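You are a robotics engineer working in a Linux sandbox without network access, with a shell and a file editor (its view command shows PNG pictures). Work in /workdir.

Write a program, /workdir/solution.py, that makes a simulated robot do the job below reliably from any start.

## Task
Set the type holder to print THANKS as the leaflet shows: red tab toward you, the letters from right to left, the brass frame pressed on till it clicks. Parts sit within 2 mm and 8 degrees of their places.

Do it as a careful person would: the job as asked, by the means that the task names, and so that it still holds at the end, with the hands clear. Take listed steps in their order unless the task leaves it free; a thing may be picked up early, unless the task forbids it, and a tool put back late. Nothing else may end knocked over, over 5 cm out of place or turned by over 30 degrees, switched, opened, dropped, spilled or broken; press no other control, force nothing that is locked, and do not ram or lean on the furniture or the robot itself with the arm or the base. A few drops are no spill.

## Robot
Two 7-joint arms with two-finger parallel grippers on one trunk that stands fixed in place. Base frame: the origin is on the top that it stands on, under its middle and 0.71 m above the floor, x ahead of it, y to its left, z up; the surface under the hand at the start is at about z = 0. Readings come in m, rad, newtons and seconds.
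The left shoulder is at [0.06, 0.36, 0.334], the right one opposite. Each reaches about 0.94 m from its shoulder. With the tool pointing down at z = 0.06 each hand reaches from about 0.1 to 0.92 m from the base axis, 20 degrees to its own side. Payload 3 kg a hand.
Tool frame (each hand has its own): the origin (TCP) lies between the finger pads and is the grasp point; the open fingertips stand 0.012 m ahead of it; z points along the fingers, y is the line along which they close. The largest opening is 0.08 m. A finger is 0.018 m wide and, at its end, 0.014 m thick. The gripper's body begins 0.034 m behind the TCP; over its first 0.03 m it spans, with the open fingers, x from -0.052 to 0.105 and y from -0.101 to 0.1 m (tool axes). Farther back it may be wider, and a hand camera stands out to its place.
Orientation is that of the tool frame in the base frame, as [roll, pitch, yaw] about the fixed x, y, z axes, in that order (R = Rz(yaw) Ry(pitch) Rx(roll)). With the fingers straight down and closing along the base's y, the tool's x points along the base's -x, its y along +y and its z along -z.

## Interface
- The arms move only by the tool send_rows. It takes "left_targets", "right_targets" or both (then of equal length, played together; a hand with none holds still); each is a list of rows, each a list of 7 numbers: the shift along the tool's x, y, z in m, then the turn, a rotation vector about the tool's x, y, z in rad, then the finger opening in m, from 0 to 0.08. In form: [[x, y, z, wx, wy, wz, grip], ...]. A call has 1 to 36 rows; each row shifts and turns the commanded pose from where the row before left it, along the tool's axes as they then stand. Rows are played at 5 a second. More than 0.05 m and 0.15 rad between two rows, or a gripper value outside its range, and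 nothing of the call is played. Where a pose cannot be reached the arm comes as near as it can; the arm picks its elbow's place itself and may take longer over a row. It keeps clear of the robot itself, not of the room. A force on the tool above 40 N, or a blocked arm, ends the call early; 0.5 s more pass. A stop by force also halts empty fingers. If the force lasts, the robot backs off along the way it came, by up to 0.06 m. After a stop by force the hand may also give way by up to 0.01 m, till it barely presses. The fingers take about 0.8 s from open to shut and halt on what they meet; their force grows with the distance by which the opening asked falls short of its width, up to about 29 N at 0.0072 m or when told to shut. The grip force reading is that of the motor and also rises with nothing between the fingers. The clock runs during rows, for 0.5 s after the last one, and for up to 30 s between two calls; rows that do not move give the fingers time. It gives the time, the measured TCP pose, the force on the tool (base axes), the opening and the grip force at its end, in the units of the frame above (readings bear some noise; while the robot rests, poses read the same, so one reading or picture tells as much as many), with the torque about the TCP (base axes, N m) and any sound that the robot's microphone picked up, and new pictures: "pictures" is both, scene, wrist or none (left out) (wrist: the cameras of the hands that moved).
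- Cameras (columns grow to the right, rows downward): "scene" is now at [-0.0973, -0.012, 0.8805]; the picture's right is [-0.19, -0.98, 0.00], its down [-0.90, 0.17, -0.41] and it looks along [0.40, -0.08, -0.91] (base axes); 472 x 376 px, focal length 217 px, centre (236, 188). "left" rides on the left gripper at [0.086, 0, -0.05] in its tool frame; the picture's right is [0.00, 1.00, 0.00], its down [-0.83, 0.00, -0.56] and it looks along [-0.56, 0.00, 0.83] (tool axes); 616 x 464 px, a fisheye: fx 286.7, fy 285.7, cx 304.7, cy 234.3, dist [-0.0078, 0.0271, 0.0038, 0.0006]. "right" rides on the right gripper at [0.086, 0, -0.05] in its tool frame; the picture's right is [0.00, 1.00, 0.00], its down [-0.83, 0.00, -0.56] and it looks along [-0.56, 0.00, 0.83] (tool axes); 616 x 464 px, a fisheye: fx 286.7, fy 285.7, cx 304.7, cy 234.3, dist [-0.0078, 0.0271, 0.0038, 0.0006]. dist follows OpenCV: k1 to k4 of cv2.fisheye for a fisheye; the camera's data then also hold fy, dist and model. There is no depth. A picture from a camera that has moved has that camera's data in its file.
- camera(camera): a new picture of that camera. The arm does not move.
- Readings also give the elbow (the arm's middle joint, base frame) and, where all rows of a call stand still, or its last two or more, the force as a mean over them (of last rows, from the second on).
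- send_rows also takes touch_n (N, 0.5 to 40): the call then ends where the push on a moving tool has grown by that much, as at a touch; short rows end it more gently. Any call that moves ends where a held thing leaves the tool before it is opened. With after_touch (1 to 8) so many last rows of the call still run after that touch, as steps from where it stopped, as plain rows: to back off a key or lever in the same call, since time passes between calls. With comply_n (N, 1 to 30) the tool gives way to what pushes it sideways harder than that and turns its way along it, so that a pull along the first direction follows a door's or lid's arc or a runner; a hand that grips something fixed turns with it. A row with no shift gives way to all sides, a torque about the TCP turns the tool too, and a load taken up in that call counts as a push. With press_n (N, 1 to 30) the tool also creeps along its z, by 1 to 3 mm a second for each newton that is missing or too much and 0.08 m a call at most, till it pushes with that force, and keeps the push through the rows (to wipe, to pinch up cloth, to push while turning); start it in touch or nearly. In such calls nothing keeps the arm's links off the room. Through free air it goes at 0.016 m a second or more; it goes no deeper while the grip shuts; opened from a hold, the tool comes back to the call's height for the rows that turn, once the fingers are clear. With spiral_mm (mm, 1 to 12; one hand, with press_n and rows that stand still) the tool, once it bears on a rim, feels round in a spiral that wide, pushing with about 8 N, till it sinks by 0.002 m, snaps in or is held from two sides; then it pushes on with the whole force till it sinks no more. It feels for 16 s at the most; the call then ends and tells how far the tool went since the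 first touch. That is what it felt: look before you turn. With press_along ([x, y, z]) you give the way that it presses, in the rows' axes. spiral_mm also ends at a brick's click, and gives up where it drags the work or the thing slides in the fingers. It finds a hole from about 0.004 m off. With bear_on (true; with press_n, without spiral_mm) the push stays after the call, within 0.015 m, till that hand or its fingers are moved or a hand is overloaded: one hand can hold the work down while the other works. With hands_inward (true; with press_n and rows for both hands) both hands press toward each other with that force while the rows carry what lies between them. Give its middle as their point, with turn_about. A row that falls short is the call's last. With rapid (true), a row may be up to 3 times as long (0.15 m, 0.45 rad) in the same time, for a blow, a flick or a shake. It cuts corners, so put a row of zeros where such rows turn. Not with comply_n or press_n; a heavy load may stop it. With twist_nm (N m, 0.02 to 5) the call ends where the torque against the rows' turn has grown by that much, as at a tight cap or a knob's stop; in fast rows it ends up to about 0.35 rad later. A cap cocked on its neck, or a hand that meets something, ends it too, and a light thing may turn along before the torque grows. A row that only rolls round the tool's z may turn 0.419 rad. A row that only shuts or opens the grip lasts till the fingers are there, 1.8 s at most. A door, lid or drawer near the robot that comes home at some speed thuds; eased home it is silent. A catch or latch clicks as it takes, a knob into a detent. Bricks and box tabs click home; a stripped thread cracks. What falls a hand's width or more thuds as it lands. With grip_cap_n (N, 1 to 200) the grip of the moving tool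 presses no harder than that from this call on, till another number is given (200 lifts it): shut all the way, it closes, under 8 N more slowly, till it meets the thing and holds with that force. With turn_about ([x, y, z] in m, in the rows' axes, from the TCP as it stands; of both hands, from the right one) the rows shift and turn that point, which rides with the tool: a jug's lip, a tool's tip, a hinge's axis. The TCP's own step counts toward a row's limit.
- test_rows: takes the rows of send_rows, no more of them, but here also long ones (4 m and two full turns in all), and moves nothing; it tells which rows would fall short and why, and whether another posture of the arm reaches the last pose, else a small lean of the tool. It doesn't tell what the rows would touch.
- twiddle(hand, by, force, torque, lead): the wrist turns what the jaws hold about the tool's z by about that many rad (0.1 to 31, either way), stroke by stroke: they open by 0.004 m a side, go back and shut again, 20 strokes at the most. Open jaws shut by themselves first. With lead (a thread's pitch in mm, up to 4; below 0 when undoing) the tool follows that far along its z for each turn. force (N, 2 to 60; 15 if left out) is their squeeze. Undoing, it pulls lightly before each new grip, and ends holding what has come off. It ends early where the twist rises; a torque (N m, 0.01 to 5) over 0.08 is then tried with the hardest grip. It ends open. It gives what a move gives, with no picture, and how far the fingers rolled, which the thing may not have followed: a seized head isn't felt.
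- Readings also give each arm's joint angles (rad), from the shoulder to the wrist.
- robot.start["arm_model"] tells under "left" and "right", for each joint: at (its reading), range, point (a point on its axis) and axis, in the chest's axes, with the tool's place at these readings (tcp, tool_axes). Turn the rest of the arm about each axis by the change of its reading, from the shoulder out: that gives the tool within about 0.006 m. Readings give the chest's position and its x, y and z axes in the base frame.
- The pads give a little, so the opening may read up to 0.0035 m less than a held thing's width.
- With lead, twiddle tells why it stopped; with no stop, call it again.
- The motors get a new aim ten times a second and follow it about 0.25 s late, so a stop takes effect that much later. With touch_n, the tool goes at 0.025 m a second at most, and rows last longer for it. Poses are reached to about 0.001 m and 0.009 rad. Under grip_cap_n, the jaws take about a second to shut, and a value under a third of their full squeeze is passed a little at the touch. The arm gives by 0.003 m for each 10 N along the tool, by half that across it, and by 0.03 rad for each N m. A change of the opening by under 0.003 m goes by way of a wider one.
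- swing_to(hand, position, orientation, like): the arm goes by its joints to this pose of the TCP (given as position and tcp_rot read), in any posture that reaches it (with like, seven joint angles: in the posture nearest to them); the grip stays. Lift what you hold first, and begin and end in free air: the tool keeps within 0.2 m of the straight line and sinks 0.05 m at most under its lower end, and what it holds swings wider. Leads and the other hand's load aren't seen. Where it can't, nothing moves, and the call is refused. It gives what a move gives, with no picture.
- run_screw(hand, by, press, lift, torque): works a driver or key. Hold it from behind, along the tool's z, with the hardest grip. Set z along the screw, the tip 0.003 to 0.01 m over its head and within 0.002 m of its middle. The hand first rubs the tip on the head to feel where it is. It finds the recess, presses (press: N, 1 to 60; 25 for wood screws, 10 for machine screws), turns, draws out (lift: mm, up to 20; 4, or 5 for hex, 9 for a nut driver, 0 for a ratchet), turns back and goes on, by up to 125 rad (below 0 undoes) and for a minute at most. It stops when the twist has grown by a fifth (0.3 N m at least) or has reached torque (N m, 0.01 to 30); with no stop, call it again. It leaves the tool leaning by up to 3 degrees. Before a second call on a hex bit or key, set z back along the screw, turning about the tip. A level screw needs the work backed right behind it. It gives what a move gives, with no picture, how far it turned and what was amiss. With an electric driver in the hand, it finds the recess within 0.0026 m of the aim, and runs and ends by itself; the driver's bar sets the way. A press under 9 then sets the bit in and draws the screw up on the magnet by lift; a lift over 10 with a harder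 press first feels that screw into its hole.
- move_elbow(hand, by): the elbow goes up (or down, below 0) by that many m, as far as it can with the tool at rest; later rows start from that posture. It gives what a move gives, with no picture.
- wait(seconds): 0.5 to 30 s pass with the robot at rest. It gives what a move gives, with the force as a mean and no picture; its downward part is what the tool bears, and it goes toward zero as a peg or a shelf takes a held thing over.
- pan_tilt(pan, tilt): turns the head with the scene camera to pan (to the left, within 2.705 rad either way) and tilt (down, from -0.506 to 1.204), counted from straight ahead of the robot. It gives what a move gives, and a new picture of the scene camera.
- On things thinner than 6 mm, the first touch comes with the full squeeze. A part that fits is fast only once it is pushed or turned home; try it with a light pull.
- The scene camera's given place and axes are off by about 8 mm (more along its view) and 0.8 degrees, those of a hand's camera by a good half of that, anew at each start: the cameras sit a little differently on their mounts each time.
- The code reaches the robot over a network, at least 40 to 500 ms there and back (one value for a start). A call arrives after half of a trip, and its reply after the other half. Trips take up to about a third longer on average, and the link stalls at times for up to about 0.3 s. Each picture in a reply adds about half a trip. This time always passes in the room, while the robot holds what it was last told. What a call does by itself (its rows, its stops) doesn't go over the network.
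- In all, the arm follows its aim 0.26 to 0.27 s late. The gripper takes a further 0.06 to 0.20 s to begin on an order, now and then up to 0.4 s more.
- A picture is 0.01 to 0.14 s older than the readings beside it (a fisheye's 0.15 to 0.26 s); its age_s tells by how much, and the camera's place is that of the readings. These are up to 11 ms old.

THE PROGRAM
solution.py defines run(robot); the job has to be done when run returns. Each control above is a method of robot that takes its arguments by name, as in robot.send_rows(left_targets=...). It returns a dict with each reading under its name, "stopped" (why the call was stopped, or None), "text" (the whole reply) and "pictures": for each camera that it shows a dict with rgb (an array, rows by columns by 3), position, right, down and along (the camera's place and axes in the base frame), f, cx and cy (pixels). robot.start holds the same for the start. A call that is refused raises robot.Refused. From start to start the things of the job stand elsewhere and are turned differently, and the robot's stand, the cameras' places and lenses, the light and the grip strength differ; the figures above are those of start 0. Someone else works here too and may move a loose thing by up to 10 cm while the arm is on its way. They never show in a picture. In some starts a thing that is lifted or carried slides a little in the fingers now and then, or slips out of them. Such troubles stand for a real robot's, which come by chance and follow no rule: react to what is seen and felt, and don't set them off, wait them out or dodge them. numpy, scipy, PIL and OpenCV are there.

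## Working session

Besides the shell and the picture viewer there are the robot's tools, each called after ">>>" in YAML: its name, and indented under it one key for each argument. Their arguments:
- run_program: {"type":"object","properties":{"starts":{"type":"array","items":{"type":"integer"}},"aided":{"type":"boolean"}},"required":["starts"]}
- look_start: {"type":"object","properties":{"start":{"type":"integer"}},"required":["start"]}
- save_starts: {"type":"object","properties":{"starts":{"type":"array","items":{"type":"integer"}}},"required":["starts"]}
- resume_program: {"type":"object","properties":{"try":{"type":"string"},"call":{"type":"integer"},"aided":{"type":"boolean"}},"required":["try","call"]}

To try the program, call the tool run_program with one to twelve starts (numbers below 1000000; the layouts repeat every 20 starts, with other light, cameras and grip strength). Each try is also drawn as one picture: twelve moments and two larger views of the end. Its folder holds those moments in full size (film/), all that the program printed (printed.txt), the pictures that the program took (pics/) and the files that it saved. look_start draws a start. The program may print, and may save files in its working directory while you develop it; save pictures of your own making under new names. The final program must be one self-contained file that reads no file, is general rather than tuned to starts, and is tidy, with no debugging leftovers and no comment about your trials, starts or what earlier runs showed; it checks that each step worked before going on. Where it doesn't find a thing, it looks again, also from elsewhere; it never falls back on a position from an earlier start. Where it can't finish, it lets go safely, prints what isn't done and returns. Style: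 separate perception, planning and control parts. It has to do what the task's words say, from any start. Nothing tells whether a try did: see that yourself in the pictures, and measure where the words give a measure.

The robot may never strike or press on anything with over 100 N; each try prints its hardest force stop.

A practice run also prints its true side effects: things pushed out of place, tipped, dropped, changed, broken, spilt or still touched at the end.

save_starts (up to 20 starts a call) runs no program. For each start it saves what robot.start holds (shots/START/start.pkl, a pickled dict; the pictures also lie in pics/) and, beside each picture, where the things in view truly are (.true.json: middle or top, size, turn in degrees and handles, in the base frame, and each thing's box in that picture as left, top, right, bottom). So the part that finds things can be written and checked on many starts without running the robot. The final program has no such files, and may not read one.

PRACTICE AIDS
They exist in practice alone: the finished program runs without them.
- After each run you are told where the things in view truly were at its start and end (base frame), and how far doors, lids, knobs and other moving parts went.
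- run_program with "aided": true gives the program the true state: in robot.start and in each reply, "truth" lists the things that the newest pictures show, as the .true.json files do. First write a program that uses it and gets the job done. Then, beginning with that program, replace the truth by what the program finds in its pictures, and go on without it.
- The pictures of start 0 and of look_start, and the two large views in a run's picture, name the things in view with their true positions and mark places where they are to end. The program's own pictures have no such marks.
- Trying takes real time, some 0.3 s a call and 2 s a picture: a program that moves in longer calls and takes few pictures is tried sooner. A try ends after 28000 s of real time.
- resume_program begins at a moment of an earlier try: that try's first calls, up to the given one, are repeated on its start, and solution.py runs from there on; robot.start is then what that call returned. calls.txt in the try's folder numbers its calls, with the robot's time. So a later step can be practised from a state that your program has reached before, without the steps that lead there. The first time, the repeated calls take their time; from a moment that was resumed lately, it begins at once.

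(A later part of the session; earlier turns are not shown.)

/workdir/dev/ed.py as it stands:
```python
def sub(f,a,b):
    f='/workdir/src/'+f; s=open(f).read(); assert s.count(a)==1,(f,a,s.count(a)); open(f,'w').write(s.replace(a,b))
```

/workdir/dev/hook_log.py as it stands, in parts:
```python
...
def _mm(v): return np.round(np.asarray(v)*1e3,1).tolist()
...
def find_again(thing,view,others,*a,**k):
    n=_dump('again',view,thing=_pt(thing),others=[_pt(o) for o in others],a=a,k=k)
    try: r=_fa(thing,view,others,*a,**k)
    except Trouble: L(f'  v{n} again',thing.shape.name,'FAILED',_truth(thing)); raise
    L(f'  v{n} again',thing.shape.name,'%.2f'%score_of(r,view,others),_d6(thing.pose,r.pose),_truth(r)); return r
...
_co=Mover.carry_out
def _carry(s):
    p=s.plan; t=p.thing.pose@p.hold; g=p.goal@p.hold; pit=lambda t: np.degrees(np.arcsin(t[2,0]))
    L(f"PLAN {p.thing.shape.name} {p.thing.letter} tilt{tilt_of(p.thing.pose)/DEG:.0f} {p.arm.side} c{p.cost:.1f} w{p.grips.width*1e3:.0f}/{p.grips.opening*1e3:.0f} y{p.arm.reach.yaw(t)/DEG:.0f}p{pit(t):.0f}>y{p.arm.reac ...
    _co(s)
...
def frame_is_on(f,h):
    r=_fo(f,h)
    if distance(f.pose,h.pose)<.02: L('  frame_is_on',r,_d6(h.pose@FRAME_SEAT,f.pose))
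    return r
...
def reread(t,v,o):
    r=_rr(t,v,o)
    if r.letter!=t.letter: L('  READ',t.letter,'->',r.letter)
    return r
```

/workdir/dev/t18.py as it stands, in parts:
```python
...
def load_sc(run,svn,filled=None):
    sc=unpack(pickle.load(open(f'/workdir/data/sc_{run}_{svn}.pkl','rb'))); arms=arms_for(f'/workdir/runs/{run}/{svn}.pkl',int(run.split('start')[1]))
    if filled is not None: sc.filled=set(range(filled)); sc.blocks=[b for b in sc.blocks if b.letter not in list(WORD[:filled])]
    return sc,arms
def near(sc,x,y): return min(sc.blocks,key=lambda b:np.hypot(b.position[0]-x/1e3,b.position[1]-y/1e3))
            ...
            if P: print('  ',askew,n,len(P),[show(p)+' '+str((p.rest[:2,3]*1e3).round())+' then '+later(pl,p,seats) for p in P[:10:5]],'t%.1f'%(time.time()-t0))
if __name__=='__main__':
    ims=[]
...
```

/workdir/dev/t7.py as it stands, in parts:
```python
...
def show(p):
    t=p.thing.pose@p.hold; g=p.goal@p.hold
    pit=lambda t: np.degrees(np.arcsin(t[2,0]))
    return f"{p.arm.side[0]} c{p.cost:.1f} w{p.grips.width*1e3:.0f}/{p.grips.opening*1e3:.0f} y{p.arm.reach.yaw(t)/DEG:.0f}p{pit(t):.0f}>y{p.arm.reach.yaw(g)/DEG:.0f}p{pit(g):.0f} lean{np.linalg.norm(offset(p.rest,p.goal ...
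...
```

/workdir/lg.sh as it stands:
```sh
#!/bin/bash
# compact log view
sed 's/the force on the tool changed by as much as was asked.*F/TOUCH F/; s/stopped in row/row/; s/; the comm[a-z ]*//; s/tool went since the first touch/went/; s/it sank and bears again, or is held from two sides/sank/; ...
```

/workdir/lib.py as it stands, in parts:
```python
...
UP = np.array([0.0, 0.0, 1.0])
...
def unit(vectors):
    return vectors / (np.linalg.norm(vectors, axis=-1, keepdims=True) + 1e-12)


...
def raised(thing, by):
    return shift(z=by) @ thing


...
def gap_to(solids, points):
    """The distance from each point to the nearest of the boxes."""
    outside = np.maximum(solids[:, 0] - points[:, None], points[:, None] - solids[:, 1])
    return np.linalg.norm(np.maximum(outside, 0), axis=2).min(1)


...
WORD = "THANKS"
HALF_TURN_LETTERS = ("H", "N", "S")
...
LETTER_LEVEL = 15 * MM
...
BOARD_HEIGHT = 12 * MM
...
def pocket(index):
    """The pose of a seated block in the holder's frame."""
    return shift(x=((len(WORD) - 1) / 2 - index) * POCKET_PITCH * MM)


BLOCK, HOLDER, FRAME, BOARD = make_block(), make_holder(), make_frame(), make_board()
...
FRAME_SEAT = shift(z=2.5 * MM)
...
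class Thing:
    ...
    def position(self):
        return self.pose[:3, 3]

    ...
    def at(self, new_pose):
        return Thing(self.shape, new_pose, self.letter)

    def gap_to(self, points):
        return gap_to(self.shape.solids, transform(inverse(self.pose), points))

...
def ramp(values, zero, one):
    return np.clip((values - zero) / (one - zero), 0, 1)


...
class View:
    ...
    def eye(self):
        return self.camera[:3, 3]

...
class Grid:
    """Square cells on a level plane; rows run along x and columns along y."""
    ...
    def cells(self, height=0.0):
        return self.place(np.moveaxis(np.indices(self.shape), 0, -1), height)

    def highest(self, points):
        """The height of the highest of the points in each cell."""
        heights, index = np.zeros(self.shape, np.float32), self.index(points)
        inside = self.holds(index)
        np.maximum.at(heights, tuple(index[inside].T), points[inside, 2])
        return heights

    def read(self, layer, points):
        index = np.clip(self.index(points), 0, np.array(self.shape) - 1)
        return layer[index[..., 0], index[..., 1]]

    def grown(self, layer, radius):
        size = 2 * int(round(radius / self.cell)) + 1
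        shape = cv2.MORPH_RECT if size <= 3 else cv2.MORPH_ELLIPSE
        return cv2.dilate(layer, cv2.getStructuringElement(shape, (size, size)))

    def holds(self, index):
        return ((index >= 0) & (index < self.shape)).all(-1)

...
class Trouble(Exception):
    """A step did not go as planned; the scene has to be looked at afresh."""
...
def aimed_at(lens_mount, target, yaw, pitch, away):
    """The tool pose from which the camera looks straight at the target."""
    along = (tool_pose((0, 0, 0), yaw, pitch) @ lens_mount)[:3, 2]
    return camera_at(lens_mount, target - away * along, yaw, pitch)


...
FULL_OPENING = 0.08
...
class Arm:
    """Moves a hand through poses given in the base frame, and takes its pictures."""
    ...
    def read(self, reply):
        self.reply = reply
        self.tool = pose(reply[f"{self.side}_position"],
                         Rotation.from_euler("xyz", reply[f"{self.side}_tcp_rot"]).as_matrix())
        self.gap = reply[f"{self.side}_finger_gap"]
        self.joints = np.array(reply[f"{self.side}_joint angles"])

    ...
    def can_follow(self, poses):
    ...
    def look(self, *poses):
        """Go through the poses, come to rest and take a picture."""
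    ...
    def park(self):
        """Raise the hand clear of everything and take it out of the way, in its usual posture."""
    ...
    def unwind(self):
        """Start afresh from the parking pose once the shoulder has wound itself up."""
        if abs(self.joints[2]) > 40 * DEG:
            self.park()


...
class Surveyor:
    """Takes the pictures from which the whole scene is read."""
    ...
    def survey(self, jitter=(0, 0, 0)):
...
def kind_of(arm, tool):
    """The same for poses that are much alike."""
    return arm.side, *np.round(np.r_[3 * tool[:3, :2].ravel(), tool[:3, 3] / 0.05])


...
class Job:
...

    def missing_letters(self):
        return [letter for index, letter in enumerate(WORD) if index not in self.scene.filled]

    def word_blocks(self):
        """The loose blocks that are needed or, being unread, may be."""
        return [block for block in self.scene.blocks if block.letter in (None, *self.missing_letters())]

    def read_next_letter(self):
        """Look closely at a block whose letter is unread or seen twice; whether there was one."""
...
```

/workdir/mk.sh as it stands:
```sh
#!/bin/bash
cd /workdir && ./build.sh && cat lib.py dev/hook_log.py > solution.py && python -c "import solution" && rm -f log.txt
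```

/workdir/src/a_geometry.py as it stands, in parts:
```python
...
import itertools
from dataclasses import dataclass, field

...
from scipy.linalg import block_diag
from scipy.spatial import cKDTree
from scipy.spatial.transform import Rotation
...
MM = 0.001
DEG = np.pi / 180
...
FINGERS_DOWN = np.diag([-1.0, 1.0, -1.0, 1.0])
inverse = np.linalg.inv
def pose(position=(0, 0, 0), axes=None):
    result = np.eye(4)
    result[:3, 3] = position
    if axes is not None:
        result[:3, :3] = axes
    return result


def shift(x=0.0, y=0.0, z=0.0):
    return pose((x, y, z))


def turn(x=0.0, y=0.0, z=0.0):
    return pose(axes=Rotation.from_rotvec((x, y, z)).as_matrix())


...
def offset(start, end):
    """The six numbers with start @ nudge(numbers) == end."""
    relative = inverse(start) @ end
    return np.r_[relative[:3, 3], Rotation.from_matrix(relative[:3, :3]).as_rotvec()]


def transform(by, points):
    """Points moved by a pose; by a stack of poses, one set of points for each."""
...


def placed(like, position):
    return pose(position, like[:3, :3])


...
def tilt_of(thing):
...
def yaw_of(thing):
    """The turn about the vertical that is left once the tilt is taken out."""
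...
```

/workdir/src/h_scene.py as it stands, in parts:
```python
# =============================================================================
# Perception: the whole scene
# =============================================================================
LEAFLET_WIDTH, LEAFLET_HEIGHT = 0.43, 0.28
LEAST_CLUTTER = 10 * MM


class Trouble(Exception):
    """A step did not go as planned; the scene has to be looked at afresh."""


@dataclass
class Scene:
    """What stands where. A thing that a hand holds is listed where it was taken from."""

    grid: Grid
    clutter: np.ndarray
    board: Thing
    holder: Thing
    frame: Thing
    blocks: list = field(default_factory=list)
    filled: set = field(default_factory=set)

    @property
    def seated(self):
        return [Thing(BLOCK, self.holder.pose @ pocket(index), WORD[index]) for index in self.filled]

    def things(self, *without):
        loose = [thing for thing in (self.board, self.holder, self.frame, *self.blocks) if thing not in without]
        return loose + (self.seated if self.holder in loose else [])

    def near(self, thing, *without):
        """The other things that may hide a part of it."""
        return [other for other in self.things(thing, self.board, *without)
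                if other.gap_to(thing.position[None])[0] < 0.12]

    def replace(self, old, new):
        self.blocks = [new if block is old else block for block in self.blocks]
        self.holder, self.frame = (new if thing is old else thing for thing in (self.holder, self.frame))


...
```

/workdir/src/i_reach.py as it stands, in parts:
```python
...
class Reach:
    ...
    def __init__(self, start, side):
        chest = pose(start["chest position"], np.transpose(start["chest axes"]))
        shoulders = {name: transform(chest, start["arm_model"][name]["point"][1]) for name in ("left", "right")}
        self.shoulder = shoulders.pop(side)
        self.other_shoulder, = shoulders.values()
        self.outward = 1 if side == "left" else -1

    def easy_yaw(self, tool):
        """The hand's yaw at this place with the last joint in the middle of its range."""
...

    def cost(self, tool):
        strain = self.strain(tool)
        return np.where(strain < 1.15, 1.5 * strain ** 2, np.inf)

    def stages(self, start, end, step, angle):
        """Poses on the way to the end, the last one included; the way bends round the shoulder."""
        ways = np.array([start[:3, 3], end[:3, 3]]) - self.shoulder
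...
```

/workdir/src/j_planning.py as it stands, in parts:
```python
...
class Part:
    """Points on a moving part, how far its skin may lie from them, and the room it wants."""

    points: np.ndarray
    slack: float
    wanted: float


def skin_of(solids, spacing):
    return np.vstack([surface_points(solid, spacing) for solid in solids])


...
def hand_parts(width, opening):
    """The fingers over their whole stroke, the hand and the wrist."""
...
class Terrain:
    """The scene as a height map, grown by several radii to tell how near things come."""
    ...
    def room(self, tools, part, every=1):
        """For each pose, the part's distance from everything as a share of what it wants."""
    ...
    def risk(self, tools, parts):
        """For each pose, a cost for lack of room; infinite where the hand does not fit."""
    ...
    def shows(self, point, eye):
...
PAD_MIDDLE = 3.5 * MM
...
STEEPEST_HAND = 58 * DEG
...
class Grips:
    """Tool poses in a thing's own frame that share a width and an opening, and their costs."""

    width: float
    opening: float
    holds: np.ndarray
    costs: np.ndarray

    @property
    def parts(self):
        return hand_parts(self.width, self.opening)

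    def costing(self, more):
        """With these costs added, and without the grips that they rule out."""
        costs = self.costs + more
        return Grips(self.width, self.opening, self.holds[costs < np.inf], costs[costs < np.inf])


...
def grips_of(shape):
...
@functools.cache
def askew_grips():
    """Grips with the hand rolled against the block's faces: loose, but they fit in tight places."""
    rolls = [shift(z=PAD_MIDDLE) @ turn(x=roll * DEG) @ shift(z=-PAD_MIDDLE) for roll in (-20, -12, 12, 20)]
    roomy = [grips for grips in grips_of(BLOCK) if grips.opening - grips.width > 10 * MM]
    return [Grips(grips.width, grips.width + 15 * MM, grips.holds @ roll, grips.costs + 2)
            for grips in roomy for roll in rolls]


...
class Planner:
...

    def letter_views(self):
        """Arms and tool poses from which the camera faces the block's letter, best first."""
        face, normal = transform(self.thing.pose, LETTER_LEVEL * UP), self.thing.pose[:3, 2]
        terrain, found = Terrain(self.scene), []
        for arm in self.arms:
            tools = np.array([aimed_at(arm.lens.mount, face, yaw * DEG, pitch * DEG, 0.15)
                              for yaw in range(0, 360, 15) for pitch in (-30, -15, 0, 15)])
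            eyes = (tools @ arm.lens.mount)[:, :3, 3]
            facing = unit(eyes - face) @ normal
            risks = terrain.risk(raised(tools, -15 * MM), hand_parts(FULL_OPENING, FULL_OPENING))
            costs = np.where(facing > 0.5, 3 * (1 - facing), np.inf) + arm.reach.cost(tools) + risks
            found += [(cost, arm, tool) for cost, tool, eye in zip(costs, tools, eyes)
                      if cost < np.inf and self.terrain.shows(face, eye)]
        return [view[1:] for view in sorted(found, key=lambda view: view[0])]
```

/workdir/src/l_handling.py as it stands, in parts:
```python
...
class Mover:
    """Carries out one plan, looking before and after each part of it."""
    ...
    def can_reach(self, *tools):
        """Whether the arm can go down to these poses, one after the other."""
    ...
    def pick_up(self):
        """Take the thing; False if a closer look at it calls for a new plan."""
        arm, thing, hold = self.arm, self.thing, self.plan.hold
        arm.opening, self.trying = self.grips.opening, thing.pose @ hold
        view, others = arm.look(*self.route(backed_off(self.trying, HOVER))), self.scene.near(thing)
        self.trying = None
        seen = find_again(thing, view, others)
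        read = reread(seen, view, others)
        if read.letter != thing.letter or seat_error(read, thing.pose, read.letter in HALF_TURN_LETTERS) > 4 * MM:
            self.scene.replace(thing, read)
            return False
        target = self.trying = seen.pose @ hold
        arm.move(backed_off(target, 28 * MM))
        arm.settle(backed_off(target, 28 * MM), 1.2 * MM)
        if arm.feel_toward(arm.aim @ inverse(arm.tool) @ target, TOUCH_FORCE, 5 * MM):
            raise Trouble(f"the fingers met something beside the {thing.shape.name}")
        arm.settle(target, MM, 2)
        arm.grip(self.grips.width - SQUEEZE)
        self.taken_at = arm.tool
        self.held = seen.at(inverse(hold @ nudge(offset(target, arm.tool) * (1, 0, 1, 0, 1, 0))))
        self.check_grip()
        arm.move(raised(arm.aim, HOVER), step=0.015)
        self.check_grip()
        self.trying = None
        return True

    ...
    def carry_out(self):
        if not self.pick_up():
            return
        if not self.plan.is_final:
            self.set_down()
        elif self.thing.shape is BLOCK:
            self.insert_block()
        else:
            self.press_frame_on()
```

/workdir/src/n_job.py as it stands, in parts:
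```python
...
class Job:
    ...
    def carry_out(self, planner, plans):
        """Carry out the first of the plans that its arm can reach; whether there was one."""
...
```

```bash
cd /workdir && ./lg.sh 026_start45 190 | grep -E "SCENE|PLAN|TROUBLE|READ|END|test:|out of reach|FAILED" | sed -n 4,22p; echo; ./lg.sh 026_start41 190 | grep -E "SCENE|PLAN|TROUBLE|READ|END|test:|out of reach|FAILED"; grep -h "test:" runs/02[16]_*/log.txt | wc -l;  grep -c "test:" runs/026_*/log.txt
```

```text
[88 174s] PLAN block H tilt0 right c0.6 w20/32 y119p-0>y90p-0 SEAT
[104 203s]   READ None -> A
[105 203s] PLAN block A tilt89 right c1.2 w26/38 y-11p-6>y75p-5 lean0 rest90 at [454.4,4.8]
[118 229s] PLAN block A tilt90 right c0.7 w20/32 y75p0>y75p-0 lean0 rest90 at [454.4,4.8]
[131 251s] PLAN block A tilt90 right c0.7 w20/32 y75p-0>y75p-0 lean0 rest90 at [454.4,4.8]
[145 273s] PLAN block A tilt90 right c0.7 w20/32 y75p-0>y75p-0 lean0 rest90 at [454.4,4.8]
[161 304s] PLAN block A tilt90 left c2.9 w26/38 y-106p-20>y-165p50 lean20 rest0 at [439.4,19.8]
[178 338s] PLAN block A tilt0 right c0.6 w20/32 y195p0>y90p-0 SEAT
[200 385s] PLAN block N tilt0 left c0.7 w20/32 y-25p-5>y-90p-5 lean0 rest0 at [454.4,4.8]
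[217 415s] PLAN block N tilt0 right c0.6 w20/32 y180p0>y90p-0 SEAT
[237 453s]   READ None -> K
[238 453s] PLAN block K tilt103 right c0.4 w20/32 y-16p-17>y-15p-17 lean0 rest103 at [439.4,4.8]
[254 494s] PLAN block K tilt103 right c0.0 w20/32 y165p2>y135p2 lean0 rest103 at [379.6,199.9]
[269 525s] PLAN block K tilt103 left c2.1 w20/32 y-45p38>y-90p-37 lean28 rest0 at [454.6,199.8]
[286 556s] PLAN block K tilt0 right c0.7 w20/32 y-6p0>y90p-0 SEAT
[305 593s] PLAN block S tilt0 right c0.8 w20/32 y15p-5>y90p-5 SEAT
[324 625s] PLAN frame None tilt0 right c0.9 w54/66 y90p-5>y90p-5 SEAT
[343 657s] END real 738 s

[56 92s] SCENE filled set() holder [238.6,-63.1,34.0] -92.7 frame [161.6,-59.5,26.5] None@459,97,11t90 None@186,96,12t103 None@299,110,13t102 H@457,58,12t0 E@320,-37,24t0 S@319,-4,24t0 L@380
[59 131s]   READ None -> K
[62 138s]   READ None -> T
[66 149s] PLAN block T tilt103 left c1.6 w20/32 y-86p38>y-90p-37 lean28 rest0 at [397.0,19.7]
[83 185s] PLAN block T tilt0 left c0.7 w20/32 y-180p-0>y-93p0 SEAT
[103 219s] PLAN block H tilt0 left c2.7 w20/35 y-96p5>y-166p5 lean0 rest0 at [358.1,-173.7]
[116 240s] PLAN block H tilt0 left c0.6 w20/32 y-76p-0>y-93p0 SEAT
[136 271s] PLAN block A tilt0 left c1.3 w20/32 y29p-0>y-94p0 SEAT
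[154 304s] PLAN block S tilt0 left c0.5 w20/32 y-90p-10>y-105p-10 lean0 rest0 at [388.0,-175.1]
[169 330s] TROUBLE there is no way to take the block
[197 388s] SCENE filled {0,1,2} holder [236.6,-62.7,33.9] -93.9 frame [161.0,-59.6,26.5] None@459,97,10t90 None@186,96,12t102 E@320,-37,24t0 L@380,-100,24t0 S@388,-175,24t0
[200 416s]   READ None -> K
[204 430s] PLAN block None tilt90 left c0.7 w26/38 y-9p0>y-30p-0 lean0 rest90 at [327.6,-172.7]
[221 466s]   READ None -> N
[224 473s] PLAN block N tilt91 left c2.4 w20/32 y-30p31>y-105p-40 lean20 rest0 at [396.7,19.3]
[241 512s] PLAN block N tilt0 left c0.6 w20/32 y-105p0>y-94p0 SEAT
[256 541s]   test: left hand would fall short: row 4,5,6,7 (row 4: joint 5 at its end (1 is at the shoulder); short by 0.019 m and 0.314 rad; another posture of the arm reaches the last 
[257 541s]   test: left hand would fall short: row 4,5,6 (row 4: joint 5 at its end (1 is at the shoulder); short by 0.019 m and 0.314 rad; no clear posture reaches the last pose from her
[257 541s] TROUBLE there is no way to take the block
[285 604s] SCENE filled {0,1,2,3} holder [237.7,-62.2,34.0] -93.9 frame [161.6,-59.3,26.5] None@186,96,12t103 E@320,-37,24t0 L@380,-100,24t0 S@389,-175,24t0
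[288 634s]   READ None -> K
[292 653s]   test: left hand would fall short: row 4,5,6,7,8,9,10 (row 4: the arm would meet the robot's body; short by 0.038 m and 0.244 rad; another posture of the arm reaches the l
[293 653s]   test: left hand would fall short: row 4,5,6,7,8 (row 4: the arm would meet the robot's body; short by 0.038 m and 0.244 rad; no clear posture reaches the last pose from her
[293 653s] TROUBLE there is no way to take the block
[319 701s] SCENE filled {0,1,2,3} holder [237.9,-62.5,34.0] -93.8 frame [161.8,-59.6,26.5] None@186,95,12t103 E@320,-37,24t0 L@380,-100,24t0 S@389,-175,24t0
[322 727s]   READ None -> K
[326 746s]   test: left hand would fall short: row 4,5,6,7,8,9,10 (row 4: the arm would meet the robot's body; short by 0.035 m and 0.227 rad; another posture of the arm reaches the l
[327 746s]   test: left hand would fall short: row 4,5,6,7,8 (row 4: the arm would meet the robot's body; short by 0.035 m and 0.227 rad; no clear posture reaches the last pose from her
[327 746s] TROUBLE there is no way to take the block
[353 794s] SCENE filled {0,1,2,3} holder [237.9,-62.4,34.0] -93.8 frame [161.7,-59.3,26.5] None@186,96,12t103 E@320,-37,24t0 L@380,-100,24t0 S@389,-175,24t0
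[356 828s]   READ None -> K
[357 828s] PLAN block K tilt103 right c0.1 w20/32 y110p-2>y-0p-2 lean0 rest103 at [307.9,38.9]
[374 869s] PLAN block K tilt102 right c0.8 w20/32 y179p-27>y90p55 lean20 rest0 at [337.1,22.5]
[393 907s] PLAN block K tilt0 right c0.6 w20/32 y180p0>y86p0 SEAT
[414 956s] PLAN block S tilt0 left c0.6 w20/32 y-104p-0>y-94p0 SEAT
[432 989s] PLAN frame None tilt0 left c1.9 w54/66 y-93p-0>y-93p0 SEAT
[451 1022s] END real 1156 s
743
runs/026_start40/log.txt:0
runs/026_start41/log.txt:6
runs/026_start42/log.txt:0
runs/026_start43/log.txt:0
runs/026_start44/log.txt:0
runs/026_start45/log.txt:0
runs/026_start49/log.txt:0
runs/026_start51/log.txt:4
runs/026_start52/log.txt:0
runs/026_start53/log.txt:0
runs/026_start56/log.txt:0
runs/026_start59/log.txt:0
```

```bash
cd /workdir && cp -r src src_bak_027 && python - <<'EOF'
import re
s=open('src/j_planning.py').read()
# --- grips
s=s.replace('''    """Tool poses in a thing's own frame that share a width and an opening, and their costs."""

    width: float
    opening: float
    holds: np.ndarray
    costs: np.ndarray
''','''    """Tool poses in a thing's own frame that share a closing axis and an opening, and their costs."""

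    width: float
    opening: float
    holds: np.ndarray
    costs: np.ndarray
    arm: "Arm" = None
''')
s=s.replace('''        return Grips(self.width, self.opening, self.holds[costs < np.inf], costs[costs < np.inf])''',
'''        return replace(self, holds=self.holds[costs < np.inf], costs=costs[costs < np.inf])''')
s=s.replace('''def askew_grips():
    """Grips with the hand rolled against the block's faces: loose, but they fit in tight places."""
    rolls = [shift(z=PAD_MIDDLE) @ turn(x=roll * DEG) @ shift(z=-PAD_MIDDLE) for roll in (-20, -12, 12, 20)]
    roomy = [grips for grips in grips_of(BLOCK) if grips.opening - grips.width > 10 * MM]
''','''def askew_grips(shape):
    """Grips with the hand rolled against the thing's faces: loose, but they fit in tight places."""
    angles = np.array([-20, -12, 12, 20]) * DEG * (1 if shape is BLOCK else 0.5)
    rolls = [shift(z=PAD_MIDDLE) @ turn(x=angle) @ shift(z=-PAD_MIDDLE) for angle in angles]
    roomy = [grips for grips in grips_of(shape) if grips.opening - grips.width > 10 * MM]
''')
head=s[:s.index('# =============================================================================\n# Planning: moving a thing')]
views=s[s.index('    def letter_views(self):'):]
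mid='''# =============================================================================
# Planning: moving a thing
# =============================================================================
TAB_TOWARD_ROBOT = turn(z=-np.pi / 2)
STANDING = np.eye(4)
LYING = [turn(y=90 * DEG), turn(y=-90 * DEG), turn(x=103 * DEG), turn(x=-103 * DEG)]
# How far a standing block may lean about its x and its y axis and still fall back.
TIPPING = np.array([37, 29]) * DEG
SAFE_COST, HOPELESS_COST = 2.9, 8.0


@dataclass
class Plan:
    """An arm grips the thing at hold and lets it go at goal; it then comes to rest.

    later is the cost of the next stage, stages_left the number of stages still to come.
    """

    cost: float
    thing: Thing
    grips: Grips
    hold: np.ndarray
    goal: np.ndarray
    rest: np.ndarray
    later: float = 0.0
    stages_left: int = 0

    @property
    def arm(self):
        return self.grips.arm

    @property
    def take(self):
        return self.thing.pose @ self.hold

    @property
    def leave(self):
        return self.goal @ self.hold

    @property
    def space(self):
        """Points in the room that the plan needs."""
        hand = np.vstack([part.points for part in self.grips.parts[:2]])
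        return np.vstack([transform(self.take, hand), transform(self.leave, hand), self.thing.at(self.rest).skin])


def rank_of(cost, later):
    return cost + 0.4 * later


def ranked(plans):
    return sorted(plans, key=lambda plan: rank_of(plan.cost, plan.later))


def one_of_each_kind(items, kind_of):
    kinds = {}
    for item in items:
        kinds.setdefault(kind_of(item), item)
    return list(kinds.values())


def kind_of_grip(arm, hold, fineness):
    return arm.side, *np.round(fineness * hold[:3, :3]).ravel()


def over_board(board, points, margin):
    inside = np.abs(transform(inverse(board.pose), points)) < BOARD.solids[0, 1] - margin
    return inside[..., :2].all(-1)


def seats_for(scene, thing):
    """The poses in which a block or the frame is in its place; the next free pocket for an unread block."""
    if thing.shape is FRAME:
        seat, half_turn = FRAME_SEAT, True
    else:
        seat = pocket(WORD.index(thing.letter or scene.missing_letters()[0]))
        half_turn = thing.letter in (None, *HALF_TURN_LETTERS)
    return [scene.holder.pose @ seat @ turn(z=angle) for angle in (0, np.pi)[:1 + half_turn]]


def holder_is_ready(scene):
    """The tab points toward the robot, and no pocket hangs over the board's edge."""
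    holder = scene.holder
    pockets = transform(holder.pose, [pocket(index)[:3, 3] for index in range(len(WORD))])
    borne = holder.bottom < 3 * MM or over_board(scene.board, pockets, 6 * MM).all()
    turned = np.linalg.norm(offset(placed(TAB_TOWARD_ROBOT, holder.position), holder.pose)[3:])
    return borne and tilt_of(holder.pose) < 2 * DEG and turned < 15 * DEG


def bare_board_costs(grips, holds, thing):
    """For each hold, a cost for the hand's nearness to a bare board on which the thing rests."""
    tools = thing.pose @ holds
    tips, hand = (transform(tools, part.outermost)[..., 2].min(1) - thing.bottom for part in grips.parts[:2])
    fits = (tilt_of(tools @ FINGERS_DOWN) < STEEPEST_HAND) & (tips > 2 * MM) & (hand > 4 * MM - BOARD_HEIGHT)
    return np.where(fits, 2 * ramp(tips, 4 * MM, 0) ** 2 + ramp(hand, 10 * MM, -BOARD_HEIGHT), np.inf)


def releases(choice, thing, leans):
    """Ways to let the thing go on a bare board so that it falls into its pose, best first.

    Each holds the cost, the grips, the hold and the thing as it leans.
    """
    found = []
    for grips, lean in itertools.product(choice, leans):
        axis = grips.holds[0, :3, 1]
        tipping = TIPPING[np.abs(axis[:2]).argmax()]
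        if abs(lean) < tipping - 7 * DEG:
            leaning = thing.at(thing.pose @ turn(*lean * axis))
            costs = grips.costs + 2 * (lean / tipping) ** 2
            ranks = costs + bare_board_costs(grips, grips.holds, leaning)
            found += [(ranks[index], costs[index], grips, grips.holds[index], leaning)
                      for index in np.flatnonzero(ranks < np.inf)]
    found = [release[1:] for release in sorted(found, key=lambda release: release[0])[:2000]]
    return one_of_each_kind(found, lambda release: kind_of_grip(release[1].arm, release[3].pose @ release[2], 4))


class Planner:
    """Finds ways to move one thing, as if the ignored things were not there; none ends in the reserved room."""

    def __init__(self, scene, arms, thing, ignored=(), reserved=np.zeros((0, 3))):
        self.scene, self.arms, self.thing = scene, arms, thing
        self.terrain = Terrain(scene, thing, *ignored)
        self.reserved = scene.grid.grown(scene.grid.highest(reserved[reserved[:, 2] < 60 * MM]), 15 * MM) > 0
        self.known_places = {}

    def hand_costs(self, grips, tools, steepest=STEEPEST_HAND):
        """For each tool pose, a cost for the hand's lean, the arm's strain and the lack of room."""
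        lean = tilt_of(tools @ FINGERS_DOWN) / steepest
        costs = np.where(lean <= 1, 0.3 * lean ** 2, np.inf) + grips.arm.reach.cost(tools)
        costs[costs < np.inf] += self.terrain.risk(tools[costs < np.inf], grips.parts)
        return costs

    def for_arms(self, choice, costs_of):
        """The grips for each of the arms, with more costs."""
        choice = [replace(grips, arm=arm) for grips in choice for arm in self.arms]
        choice = [grips.costing(costs_of(grips)) for grips in choice]
        return [grips for grips in choice if len(grips.holds)]

    def pick_ups(self, choice):
        return self.for_arms(choice, lambda grips: self.hand_costs(grips, self.thing.pose @ grips.holds))

    def to_seats(self, choice):
        """Plans that put the thing into its place with one of the grips."""
        plans = []
        for seat, grips in itertools.product(seats_for(self.scene, self.thing), choice):
            grips = grips.costing(self.hand_costs(grips, seat @ grips.holds, 21 * DEG))
            plans += [Plan(cost, self.thing, grips, hold, seat, seat) for cost, hold in zip(grips.costs, grips.holds)]
        return ranked(plans)

    def free_places(self, lie, yaws, step, margin):
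        """Poses of the thing on free parts of the board, and a cost for being hemmed in."""
        board, grid, shape = self.scene.board, self.scene.grid, self.thing.shape
        height = board.position[2] - self.thing.at(lie).bottom
        spots = transform(board.pose, Grid((0, 0), BOARD.solids[0, 1, :2], step).cells().reshape(-1, 3))
        places = np.array([pose([*spot[:2], height]) @ turn(z=yaw) @ lie for spot in spots for yaw in yaws])
        places = places[over_board(board, transform(places, shape.corners), margin).all(1)]
        outline = transform(places, skin_of(shape.solids, 10 * MM))
        blocked = grid.read(self.terrain.layers, outline).max(1) > board.position[2] + 2 * MM
        free = ~blocked[:, 3] & ~grid.read(self.reserved, outline).any(1)
        return places[free], blocked[free] @ (0, 0, 0, 0, 0.8, 0.4)

    def places(self, lie):
        """Where the thing may come to rest in this lie, with the costs of that and of the next stage."""
        if self.thing.shape is HOLDER:
            places, costs = self.free_places(lie, [yaw_of(TAB_TOWARD_ROBOT)], 6 * MM, -6 * MM)
            way = np.linalg.norm(places[:, :2, 3] - self.thing.position[:2], axis=1)
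            return places, costs + way / (30 * MM), 0 * costs
        if lie.tobytes() not in self.known_places:
            places, costs = self.free_places(lie, np.arange(0, 360, 15) * DEG, 15 * MM, 10 * MM)
            self.known_places[lie.tobytes()] = places, costs, self.later_costs(lie, places)
        return self.known_places[lie.tobytes()]

    def later_costs(self, lie, places):
        """The cost of taking the thing from each of the places on to its next stage."""
        resting = self.thing.at(lie)
        choice = self.for_arms(grips_of(resting.shape), lambda grips: bare_board_costs(grips, grips.holds, resting))
        plans = self.to_seats(choice) if lie is STANDING else self.onto_board(choice, STANDING)
        plans = [plan for plan in plans if plan.later < HOPELESS_COST]
        costs = np.full(len(places), HOPELESS_COST)
        for plan in one_of_each_kind(plans, lambda plan: kind_of_grip(plan.arm, plan.hold, 2))[:10]:
            known = plan.cost - bare_board_costs(plan.grips, plan.hold[None], resting)
            open_to_it = costs > known
            costs[open_to_it] = np.minimum(costs[open_to_it],
                                           known + self.hand_costs(plan.grips, places[open_to_it] @ plan.hold))
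        return costs

    def onto_board(self, choice, lie, leaning=True):
        """Plans that set the thing down on the board with one of the grips."""
        leans = np.arange(-28, 29, 4) * DEG if leaning and self.thing.shape is BLOCK else [0]
        stages_left, plans = 1 if lie is STANDING else 2, []
        for cost, grips, hold, thing in releases(choice, self.thing.at(lie), leans)[:16]:
            places, costs, later = self.places(lie)
            goals = places @ inverse(lie) @ thing.pose
            goals[:, 2, 3] = self.scene.board.position[2] - thing.bottom
            costs = cost + costs + grips.arm.reach.cost(goals @ hold)
            chosen = np.argsort(rank_of(costs, later))[:min(1000, np.isfinite(costs).sum())]
            costs[chosen] += self.terrain.risk(goals[chosen] @ hold, grips.parts)
            plans += [Plan(costs[i], self.thing, grips, hold, goals[i], places[i], later[i], stages_left)
                      for i in chosen if costs[i] < np.inf]
        return ranked(plans)

    def stages(self, aside):
        """Plans into the seat, then those that stand the thing up, then those that lay it in the open."""
        shape = self.thing.shape
        for askew in (False, True):
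            choice = self.pick_ups(askew_grips(shape) if askew else grips_of(shape))
            if not (askew or aside) and (shape is FRAME or self.thing.letter):
                yield self.to_seats(choice)
            for lies in ([STANDING], LYING)[:1 + (shape is BLOCK)]:
                plans = ranked(plan for lie in lies for plan in self.onto_board(choice, lie, not askew))
                yield [plan for plan in plans if aside or plan.later < HOPELESS_COST]

    def plans(self, safe_cost=SAFE_COST, aside=False):
        """The safe plans of the first stage that has any; else all of them, the least risky first."""
        risky = []
        for plans in self.stages(aside):
            safe = [plan for plan in plans if plan.cost < safe_cost and (aside or plan.later < safe_cost - 0.2)]
            if safe:
                return safe
            risky += plans
        return sorted(risky, key=lambda plan: plan.cost + plan.later + 1.5 * plan.stages_left)

'''
s=head+mid+views
s=s.replace('''    slack: float
    wanted: float
''','''    slack: float
    wanted: float

    @functools.cached_property
    def outermost(self):
        return self.points[ConvexHull(self.points).vertices]
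''')
open('src/j_planning.py','w').write(s)
a=open('src/a_geometry.py').read()
a=a.replace('import dataclass, field','import dataclass, field, replace').replace('import cKDTree','import ConvexHull, cKDTree')
open('src/a_geometry.py','w').write(a)
h=open('src/h_scene.py').read()
h=h.replace('''    def things(self, *without):''','''    def missing_letters(self):
        return [letter for index, letter in enumerate(WORD) if index not in self.filled]

    def word_blocks(self):
        """The loose blocks that are needed or, being unread, may be."""
        return [block for block in self.blocks if block.letter in (None, *self.missing_letters())]

    def things(self, *without):''')
open('src/h_scene.py','w').write(h)
r=open('src/i_reach.py').read()
r=r.replace('''        self.outward = 1 if side == "left" else -1
''','''        self.outward = 1 if side == "left" else -1
        self.refused = []
''')
r=r.replace('''    def cost(self, tool):
        strain = self.strain(tool)
''','''    def cost(self, tool):
        """A cost for the strain; infinite near the poses that the arm is known not to reach."""
        strain = self.strain(tool)
        for refused in self.refused:
            strain = np.where((np.abs(tool - refused) < (0.2, 0.2, 0.2, 0.025)).all((-1, -2)), np.inf, strain)
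''')
open('src/i_reach.py','w').write(r)
EOF
cat > dev/t19.py <<'EOF'
from dv import *
from t7 import show
from t18 import load_sc, near
def rep(sc,arms,b,**k):
    t0=time.time(); pl=Planner(sc,arms,b); P=pl.plans(**k)
    print('  ',b.letter,(b.position[:2]*1e3).round(),'tilt %.0f'%(tilt_of(b.pose)/DEG),len(P),P and (show(P[0]),(P[0].rest[:2,3]*1e3).round(),'later %.1f'%P[0].later),'t%.1f'%(time.time()-t0),flush=True)
    return P[0] if P else None
def chain(sc,arms,b,letter):
    for k in range(5):
        p=rep(sc,arms,b)
        if not p or p.stages_left==0: return p
        n=b.at(p.rest); n.letter=letter; sc.replace(b,n); b=n
if __name__=='__main__':
    for run,svn,f,x,y,l in (('026_start44','sv',2,458,2,'A'),('026_start41','sv3',None,186,96,'K'),('026_start41','sv',3,459,97,'N')):
        sc,arms=load_sc(run,svn,f); b=near(sc,x,y); print(run,svn); chain(sc,arms,b,l)
EOF
./build.sh; export OMP_NUM_THREADS=1; cd dev && python t19.py
```

```text
026_start44 sv
   None [458.   2.] tilt 89 2245 ('r c0.7 w26/38 y9p-1>y15p-0 lean0 rest90', array([319.,  59.]), 'later 1.3') t4.3
   A [319.  59.] tilt 90 773 ('r c1.3 w20/32 y195p-25>y90p57 lean8 rest0', array([393.,  -2.]), 'later 0.6') t1.6
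   A [393.  -2.] tilt 0 168 ('l c0.6 w20/32 y-90p0>y-91p0 lean0 rest0', array([253., -57.]), 'later 0.0') t0.6
026_start41 sv3
   None [186.  96.] tilt 103 6 ('l c2.9 w20/32 y-250p48>y-90p-39 lean16 rest0', array([398.,  34.]), 'later 0.6') t1.8
   K [398.  34.] tilt 0 159 ('r c0.6 w20/32 y180p0>y86p0 lean0 rest0', array([240., -27.]), 'later 0.0') t0.7
026_start41 sv
   None [459.  97.] tilt 90 1246 ('l c0.7 w26/38 y-9p5>y-15p5 lean0 rest90', array([ 299., -156.]), 'later 1.3') t3.8
   N [ 299. -156.] tilt 90 577 ('r c1.3 w20/32 y165p-25>y90p57 lean8 rest0', array([381.,   5.]), 'later 0.6') t1.4
   N [381.   5.] tilt 0 157 ('l c0.6 w20/32 y-90p0>y-93p0 lean0 rest0', array([239., -51.]), 'later 0.0') t0.5
```

```bash
cd /workdir && python - <<'EOF'
s=open('src/j_planning.py').read()
s=s.replace('SAFE_COST, HOPELESS_COST = 2.9, 8.0','SAFE_COST, HOPELESS_COST = 2.4, 8.0')
open('src/j_planning.py','w').write(s)
open('src/n_job.py','w').write('''# =============================================================================
# The job: step by step
# =============================================================================
MOST_SURVEYS, MOST_STEPS_PER_PART, MOST_REACH_TESTS = 14, 10, 12


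def is_at(thing, places):
    return any(np.linalg.norm(thing.position - place) < 6 * MM for place in places)


class Job:
    def __init__(self, robot):
        self.robot = robot
        self.arms = [Arm(robot, side) for side in ("right", "left")]
        self.surveyor = Surveyor(self.arms)
        self.scene = self.mover = None
        self.looked_at, self.troubled_at = [], []
        self.steps = 0

    def make_way_for(self, arm):
        for other in self.arms:
            if other is not arm:
                other.park()
        arm.unwind()

    def forget_refusals(self):
        for arm in self.arms:
            arm.reach.refused = []

    def advance(self, thing, room_for=None):
        """Take the thing one stage further, or out of another plan's way; whether that could be tried.

        The longer a part takes, the more risk is accepted.
        """
        for _ in range(MOST_REACH_TESTS):
            planner = Planner(self.scene, self.arms, thing, room_for=room_for)
            plans = planner.plans(SAFE_COST + 0.25 * self.steps)
            if not plans:
                break
            plan = plans[0]
            self.make_way_for(plan.arm)
            mover = Mover(self.scene, planner.terrain, plan)
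            if mover.can_reach(plan.take, plan.leave):
                self.mover = mover
                mover.carry_out()
                return True
            plan.arm.reach.refused.append(plan.leave if mover.can_reach(plan.take) else plan.take)
        return False

    def clear_way_for(self, thing):
        """Set aside a part of the stamp that keeps the thing from being moved; whether there was one."""
        movable = [other for other in (*self.scene.word_blocks(), self.scene.frame) if other is not thing]
        plans = Planner(self.scene, self.arms, thing, ignored=movable).plans()[:100]
        blockers = [[other for other in movable if other.gap_to(space).min() < 12 * MM]
                    for space in (plan.space for plan in plans)]
        blocked = [(plan, others) for plan, others in zip(plans, blockers) if others]
        plan, others = min(blocked, key=lambda pair: len(pair[1]), default=(None, []))
        return any(self.advance(other, plan) for other in others)

    def read_next_letter(self):
        """Look closely at a block whose letter is unread or seen twice; whether there was one."""
        scene = self.scene
        letters = [block.letter for block in scene.blocks + scene.seated]
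        for block in scene.blocks:
            if (block.letter and letters.count(block.letter) == 1) or is_at(block, self.looked_at):
                continue
            self.looked_at.append(block.position)
            for arm, tool in letter_views(scene, self.arms, block)[:3]:
                self.make_way_for(arm)
                route = Terrain(scene).route(arm.reach, arm.aim, tool, FULL_OPENING)
                if arm.can_follow(route):
                    arm.opening = FULL_OPENING
                    view, others = arm.look(*route), scene.near(block)
                    with contextlib.suppress(Trouble):
                        scene.replace(block, reread(find_again(block, view, others), view, others))
                    return True
        return False

    def step(self):
        """One move of the job, in its order: the holder, the letters, the frame."""
        scene, missing = self.scene, self.scene.missing_letters()
        if not holder_is_ready(scene):
            things = [scene.holder]
        elif missing:
            things = [block for block in scene.blocks if block.letter == missing[0]]
            if not things and self.read_next_letter():
                return
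            things = things or [block for block in scene.blocks if not block.letter]
        else:
            things = [scene.frame]
        if not things:
            raise Trouble(f"the {missing[0]} is not to be seen")
        if not (any(map(self.advance, things)) or any(map(self.clear_way_for, things))):
            self.forget_refusals()
            raise Trouble(f"there is no way to take the {things[0].shape.name}")
        self.steps += 1

    def is_done(self):
        return not self.scene.missing_letters() and frame_is_on(self.scene.frame, self.scene.holder)

    def drop_ghosts(self):
        """Forget an unread block that is one too many and could not be found or gripped before."""
        for block in self.scene.word_blocks():
            surplus = len(self.scene.word_blocks()) > len(self.scene.missing_letters())
            if surplus and not block.letter and is_at(block, self.troubled_at):
                self.scene.blocks.remove(block)

    def learn_from_trouble(self):
        mover = self.mover
        if mover:
            self.troubled_at.append(mover.thing.position)
            if mover.trying is not None or mover.is_holding:
                mover.arm.reach.refused.append(mover.plan.leave if mover.trying is None else mover.trying)

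    def work(self, jitter):
        self.scene = self.surveyor.survey(jitter)
        self.looked_at, self.steps = [], 0
        self.drop_ghosts()
        while not self.is_done():
            if self.steps == MOST_STEPS_PER_PART:
                raise Trouble("the job is making no headway")
            filled = len(self.scene.filled)
            self.step()
            if len(self.scene.filled) > filled:
                self.steps = 0
                self.forget_refusals()

    def clear_hands(self):
        """Put back what is held and park both hands, as far as that can be done."""
        actions = ([self.mover.put_back] if self.mover else []) + [arm.park for arm in self.arms]
        self.mover = None
        for action in actions:
            with contextlib.suppress(Trouble, self.robot.Refused):
                action()

    def run(self):
        jitters = np.random.default_rng(0).uniform(-1, 1, (MOST_SURVEYS, 3)) * (0.03, 0.03, 0.01)
        jitters[0] = 0
        for jitter in jitters:
            try:
                self.work(jitter)
                self.clear_hands()
                print(f"Done: the holder is set for {WORD} and the frame is on.")
                return
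            except (Trouble, self.robot.Refused, ValueError) as trouble:
                print(f"Looking again: {trouble}")
                self.learn_from_trouble()
                self.clear_hands()
        missing = self.scene.missing_letters() if self.scene else WORD
        print(f"Not done: letters not set: {' '.join(missing) or 'none'}; the frame is not on.")


def run(robot):
    Job(robot).run()
''')
import sys; sys.path.insert(0,'dev')
from ed import sub
sub('j_planning.py','''    """Finds ways to move one thing, as if the ignored things were not there; none ends in the reserved room."""

    def __init__(self, scene, arms, thing, ignored=(), reserved=np.zeros((0, 3))):
        self.scene, self.arms, self.thing = scene, arms, thing
        self.terrain = Terrain(scene, thing, *ignored)
        self.reserved = scene.grid.grown(scene.grid.highest(reserved[reserved[:, 2] < 60 * MM]), 15 * MM) > 0
''','''    """Finds ways to move one thing toward its place or, with room_for, out of that plan's way."""

    def __init__(self, scene, arms, thing, ignored=(), room_for=None):
        self.scene, self.arms, self.thing = scene, arms, thing
        self.terrain = Terrain(scene, thing, *ignored)
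        self.goes_aside = room_for is not None
        space = room_for.space if room_for else np.zeros((0, 3))
        self.reserved = scene.grid.grown(scene.grid.highest(space[space[:, 2] < 60 * MM]), 15 * MM) > 0
''')
sub('j_planning.py','def stages(self, aside):','def stages(self):')
sub('j_planning.py','if not (askew or aside) and','if not (askew or self.goes_aside) and')
sub('j_planning.py','if aside or plan.later < HOPELESS_COST]','if self.goes_aside or plan.later < HOPELESS_COST]')
sub('j_planning.py','def plans(self, safe_cost=SAFE_COST, aside=False):','def plans(self, safe_cost=SAFE_COST):')
sub('j_planning.py','''        for plans in self.stages(aside):
            safe = [plan for plan in plans if plan.cost < safe_cost and (aside or plan.later < safe_cost - 0.2)]''','''        for plans in self.stages():
            safe = [plan for plan in plans if max(plan.cost, 0 if self.goes_aside else plan.later + 0.2) < safe_cost]''')
s=open('src/j_planning.py').read()
i=s.index('    def letter_views(self):')
s=s[:i]+'''
def letter_views(scene, arms, block):
    """Arms and tool poses from which the camera faces the block's letter, best first."""
    face, normal = transform(block.pose, LETTER_LEVEL * UP), block.pose[:3, 2]
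    terrain, found = Terrain(scene), []
    for arm in arms:
        tools = np.array([aimed_at(arm.lens.mount, face, yaw * DEG, pitch * DEG, 0.15)
                          for yaw in range(0, 360, 15) for pitch in (-30, -15, 0, 15)])
        eyes = (tools @ arm.lens.mount)[:, :3, 3]
        facing = unit(eyes - face) @ normal
        risks = terrain.risk(raised(tools, -15 * MM), hand_parts(FULL_OPENING, FULL_OPENING))
        costs = np.where(facing > 0.5, 3 * (1 - facing), np.inf) + arm.reach.cost(tools) + risks
        found += [(cost, arm, tool) for cost, tool, eye in zip(costs, tools, eyes)
                  if cost < np.inf and terrain.shows(face, eye)]
    return [view[1:] for view in sorted(found, key=lambda view: view[0])]


'''
open('src/j_planning.py','w').write(s)
sub('l_handling.py','if not self.plan.is_final:','if self.plan.stages_left:')
sub('l_handling.py','arm.opening, self.trying = self.grips.opening, thing.pose @ hold','arm.opening, self.trying = self.grips.opening, self.plan.take')
h=open('dev/hook_log.py').read()
h=h.replace("'SEAT' if p.is_final else","'SEAT' if not p.stages_left else").replace("""at {_mm(p.rest[:2,3])}")""","""at {_mm(p.rest[:2,3])} later {p.later:.1f}")""")
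h=h.replace("    _co(s)\n","    pickle.dump(dict(grid=s.scene.grid.__dict__,clutter=s.scene.clutter.astype('f2'),board=s.scene.board.pose,holder=s.scene.holder.pose,frame=s.scene.frame.pose,blocks=[(b.pose,b.letter) for b in s.scene.blocks],filled=s.scene.filled,take=t,leave=g),open(f'p{_N[0]:03d}.pkl','wb'))\n    _co(s)\n")
open('dev/hook_log.py','w').write(h)
EOF
./build.sh; export OMP_NUM_THREADS=1; cd dev && python t19.py; ls ../runs/026_start42/ | tr '\n' ' '; ../lg.sh 026_start42 200 | sed -n '/PLAN frame/,$p' | head -40
```

```text
026_start44 sv
   None [458.   2.] tilt 89 1859 ('r c0.7 w26/38 y9p-1>y15p-0 lean0 rest90', array([319.,  59.]), 'later 1.3') t4.1
   A [319.  59.] tilt 90 407 ('r c1.3 w20/32 y195p-25>y90p57 lean8 rest0', array([393.,  -2.]), 'later 0.6') t1.2
   A [393.  -2.] tilt 0 163 ('l c0.6 w20/32 y-90p0>y-91p0 lean0 rest0', array([253., -57.]), 'later 0.0') t0.5
026_start41 sv3
   None [186.  96.] tilt 103 2517 ('r c0.1 w20/32 y110p-2>y-0p-2 lean0 rest103', array([307.,  24.]), 'later 1.0') t3.6
   K [307.  24.] tilt 103 187 ('r c1.0 w20/32 y180p-28>y60p51 lean24 rest0', array([307.,  24.]), 'later 0.6') t1.2
   K [307.  24.] tilt 0 157 ('r c0.6 w20/32 y150p0>y86p0 lean0 rest0', array([240., -27.]), 'later 0.0') t0.6
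026_start41 sv
   None [459.  97.] tilt 90 998 ('l c0.7 w26/38 y-9p5>y-15p5 lean0 rest90', array([ 299., -156.]), 'later 1.3') t3.7
   N [ 299. -156.] tilt 90 306 ('r c1.3 w20/32 y165p-25>y90p57 lean8 rest0', array([381.,   5.]), 'later 0.6') t1.3
   N [381.   5.] tilt 0 154 ('l c0.6 w20/32 y-90p0>y-93p0 lean0 rest0', array([239., -51.]), 'later 0.0') t0.5
calls.txt film film.png log.txt pics printed.txt solution.py sv.pkl sv10.pkl sv11.pkl sv12.pkl sv13.pkl sv14.pkl sv2.pkl sv3.pkl sv4.pkl sv5.pkl sv6.pkl sv7.pkl sv8.pkl sv9.pkl v001_again.pkl v002_again.pkl v003_again.pkl v004_held.pkl v005_again.pkl v006_again.pkl v007_again.pkl v008_again.pkl v009_again.pkl v010_held.pkl v011_again.pkl v012_again.pkl v013_again.pkl v014_again.pkl v015_again.pkl v016_held.pkl v017_again.pkl v018_again.pkl v019_again.pkl v020_again.pkl v021_again.pkl v022_again.pkl v023_again.pkl v024_again.pkl v025_again.pkl v026_held.pkl v027_again.pkl v028_again.pkl v029_again.pkl v030_again.pkl v031_again.pkl v032_held.pkl v033_again.pkl v034_again.pkl v035_again.pkl v036_held.pkl v037_again.pkl v038_again.pkl v039_again.pkl v040_again.pkl [275 579s] PLAN frame None tilt0 right c1.6 w54/66 y90p0>y90p-0 SEAT
[277 582s]   v39 again frame 0.87 [-0.2,0.2,0] [0,0,0.1] truth brass fr [-0.5,0.7,-0.5] tilt 0
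[283 592s]   >> row 8 (right hand): the held thing left the toolF [[-0.7,0.1,-0.1]]
[283 592s] TROUBLE the right hand did not get there (row 8 (right hand): the held thing left the tool)
[313 652s] SCENE filled {0,1,2,3,4,5} holder [251.0,51.9,34.0] -89.7 frame [357.6,55.8,26.5] L@400,27,24t0 None@365,128,41t103
[313 652s] TROUBLE there is no way to take the frame
[339 734s] SCENE filled {0,1,2,3,4,5} holder [251.3,52.0,34.0] -89.7 frame [357.9,56.8,26.5] L@400,27,24t0
[339 734s] TROUBLE there is no way to take the frame
[365 814s] SCENE filled {0,1,2,3,4,5} holder [251.3,52.1,34.0] -89.7 frame [357.6,55.6,26.5] L@400,27,24t0
[365 814s] TROUBLE there is no way to take the frame
[391 881s] SCENE filled {0,1,2,3,4,5} holder [251.4,52.0,34.0] -89.7 frame [357.6,57.3,26.5] L@400,27,24t0
[391 881s] TROUBLE there is no way to take the frame
[417 959s] SCENE filled {0,1,2,3,4,5} holder [251.1,52.1,34.0] -89.7 frame [357.7,56.1,26.5] L@397,27,24t10
[417 959s] TROUBLE there is no way to take the frame
[443 1041s] SCENE filled {0,1,2,3,4,5} holder [251.0,52.0,34.0] -89.6 frame [357.9,56.4,26.5] L@400,27,24t0 None@350,89,34t111
[443 1041s] TROUBLE there is no way to take the frame
[469 1122s] SCENE filled {0,1,2,3,4,5} holder [250.9,51.9,34.0] -89.6 frame [554.6,86.0,26.5] L@400,27,24t0 None@353,88,28t86
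[469 1122s] TROUBLE there is no way to take the frame
[495 1201s] SCENE filled {0,1,2,3,4,5} holder [251.3,51.9,34.0] -89.7 frame [357.5,56.4,26.5] L@400,27,24t0
[495 1201s] TROUBLE there is no way to take the frame
[521 1282s] SCENE filled {0,1,2,3,4,5} holder [251.3,52.2,34.0] -89.7 frame [357.4,56.6,26.4] L@400,27,24t0
[521 1282s] TROUBLE there is no way to take the frame
[547 1355s] SCENE filled {0,1,2,3,4,5} holder [251.1,52.1,34.0] -89.6 frame [357.7,56.6,26.5] L@400,27,24t0 None@352,45,44t117
[547 1355s] TROUBLE there is no way to take the frame
[573 1426s] SCENE filled {0,1,2,3,4,5} holder [251.5,52.0,34.0] -89.7 frame [358.0,57.3,26.5] L@400,27,24t0
[573 1426s] TROUBLE there is no way to take the frame
[599 1493s] SCENE filled {0,1,2,3,4,5} holder [251.1,52.1,34.0] -89.6 frame [357.9,56.4,26.5] L@400,27,24t0
[599 1493s] TROUBLE there is no way to take the frame
[625 1575s] SCENE filled {0,1,2,3,4,5} holder [251.1,52.1,34.0] -89.6 frame [358.0,56.9,26.5] L@400,27,24t0 None@366,129,46t119
[626 1575s] PLAN block None tilt119 right c2.7 w28/40 y73p5>y14p7 lean8 rest103 at [179.3,-31.1]
[628 1604s] TROUBLE the block is not where it was
[628 1604s]   v40 again block FAILED truth letter e [9.5,41.2,18.8] tilt 84
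[630 1613s] END real 1705 s
```

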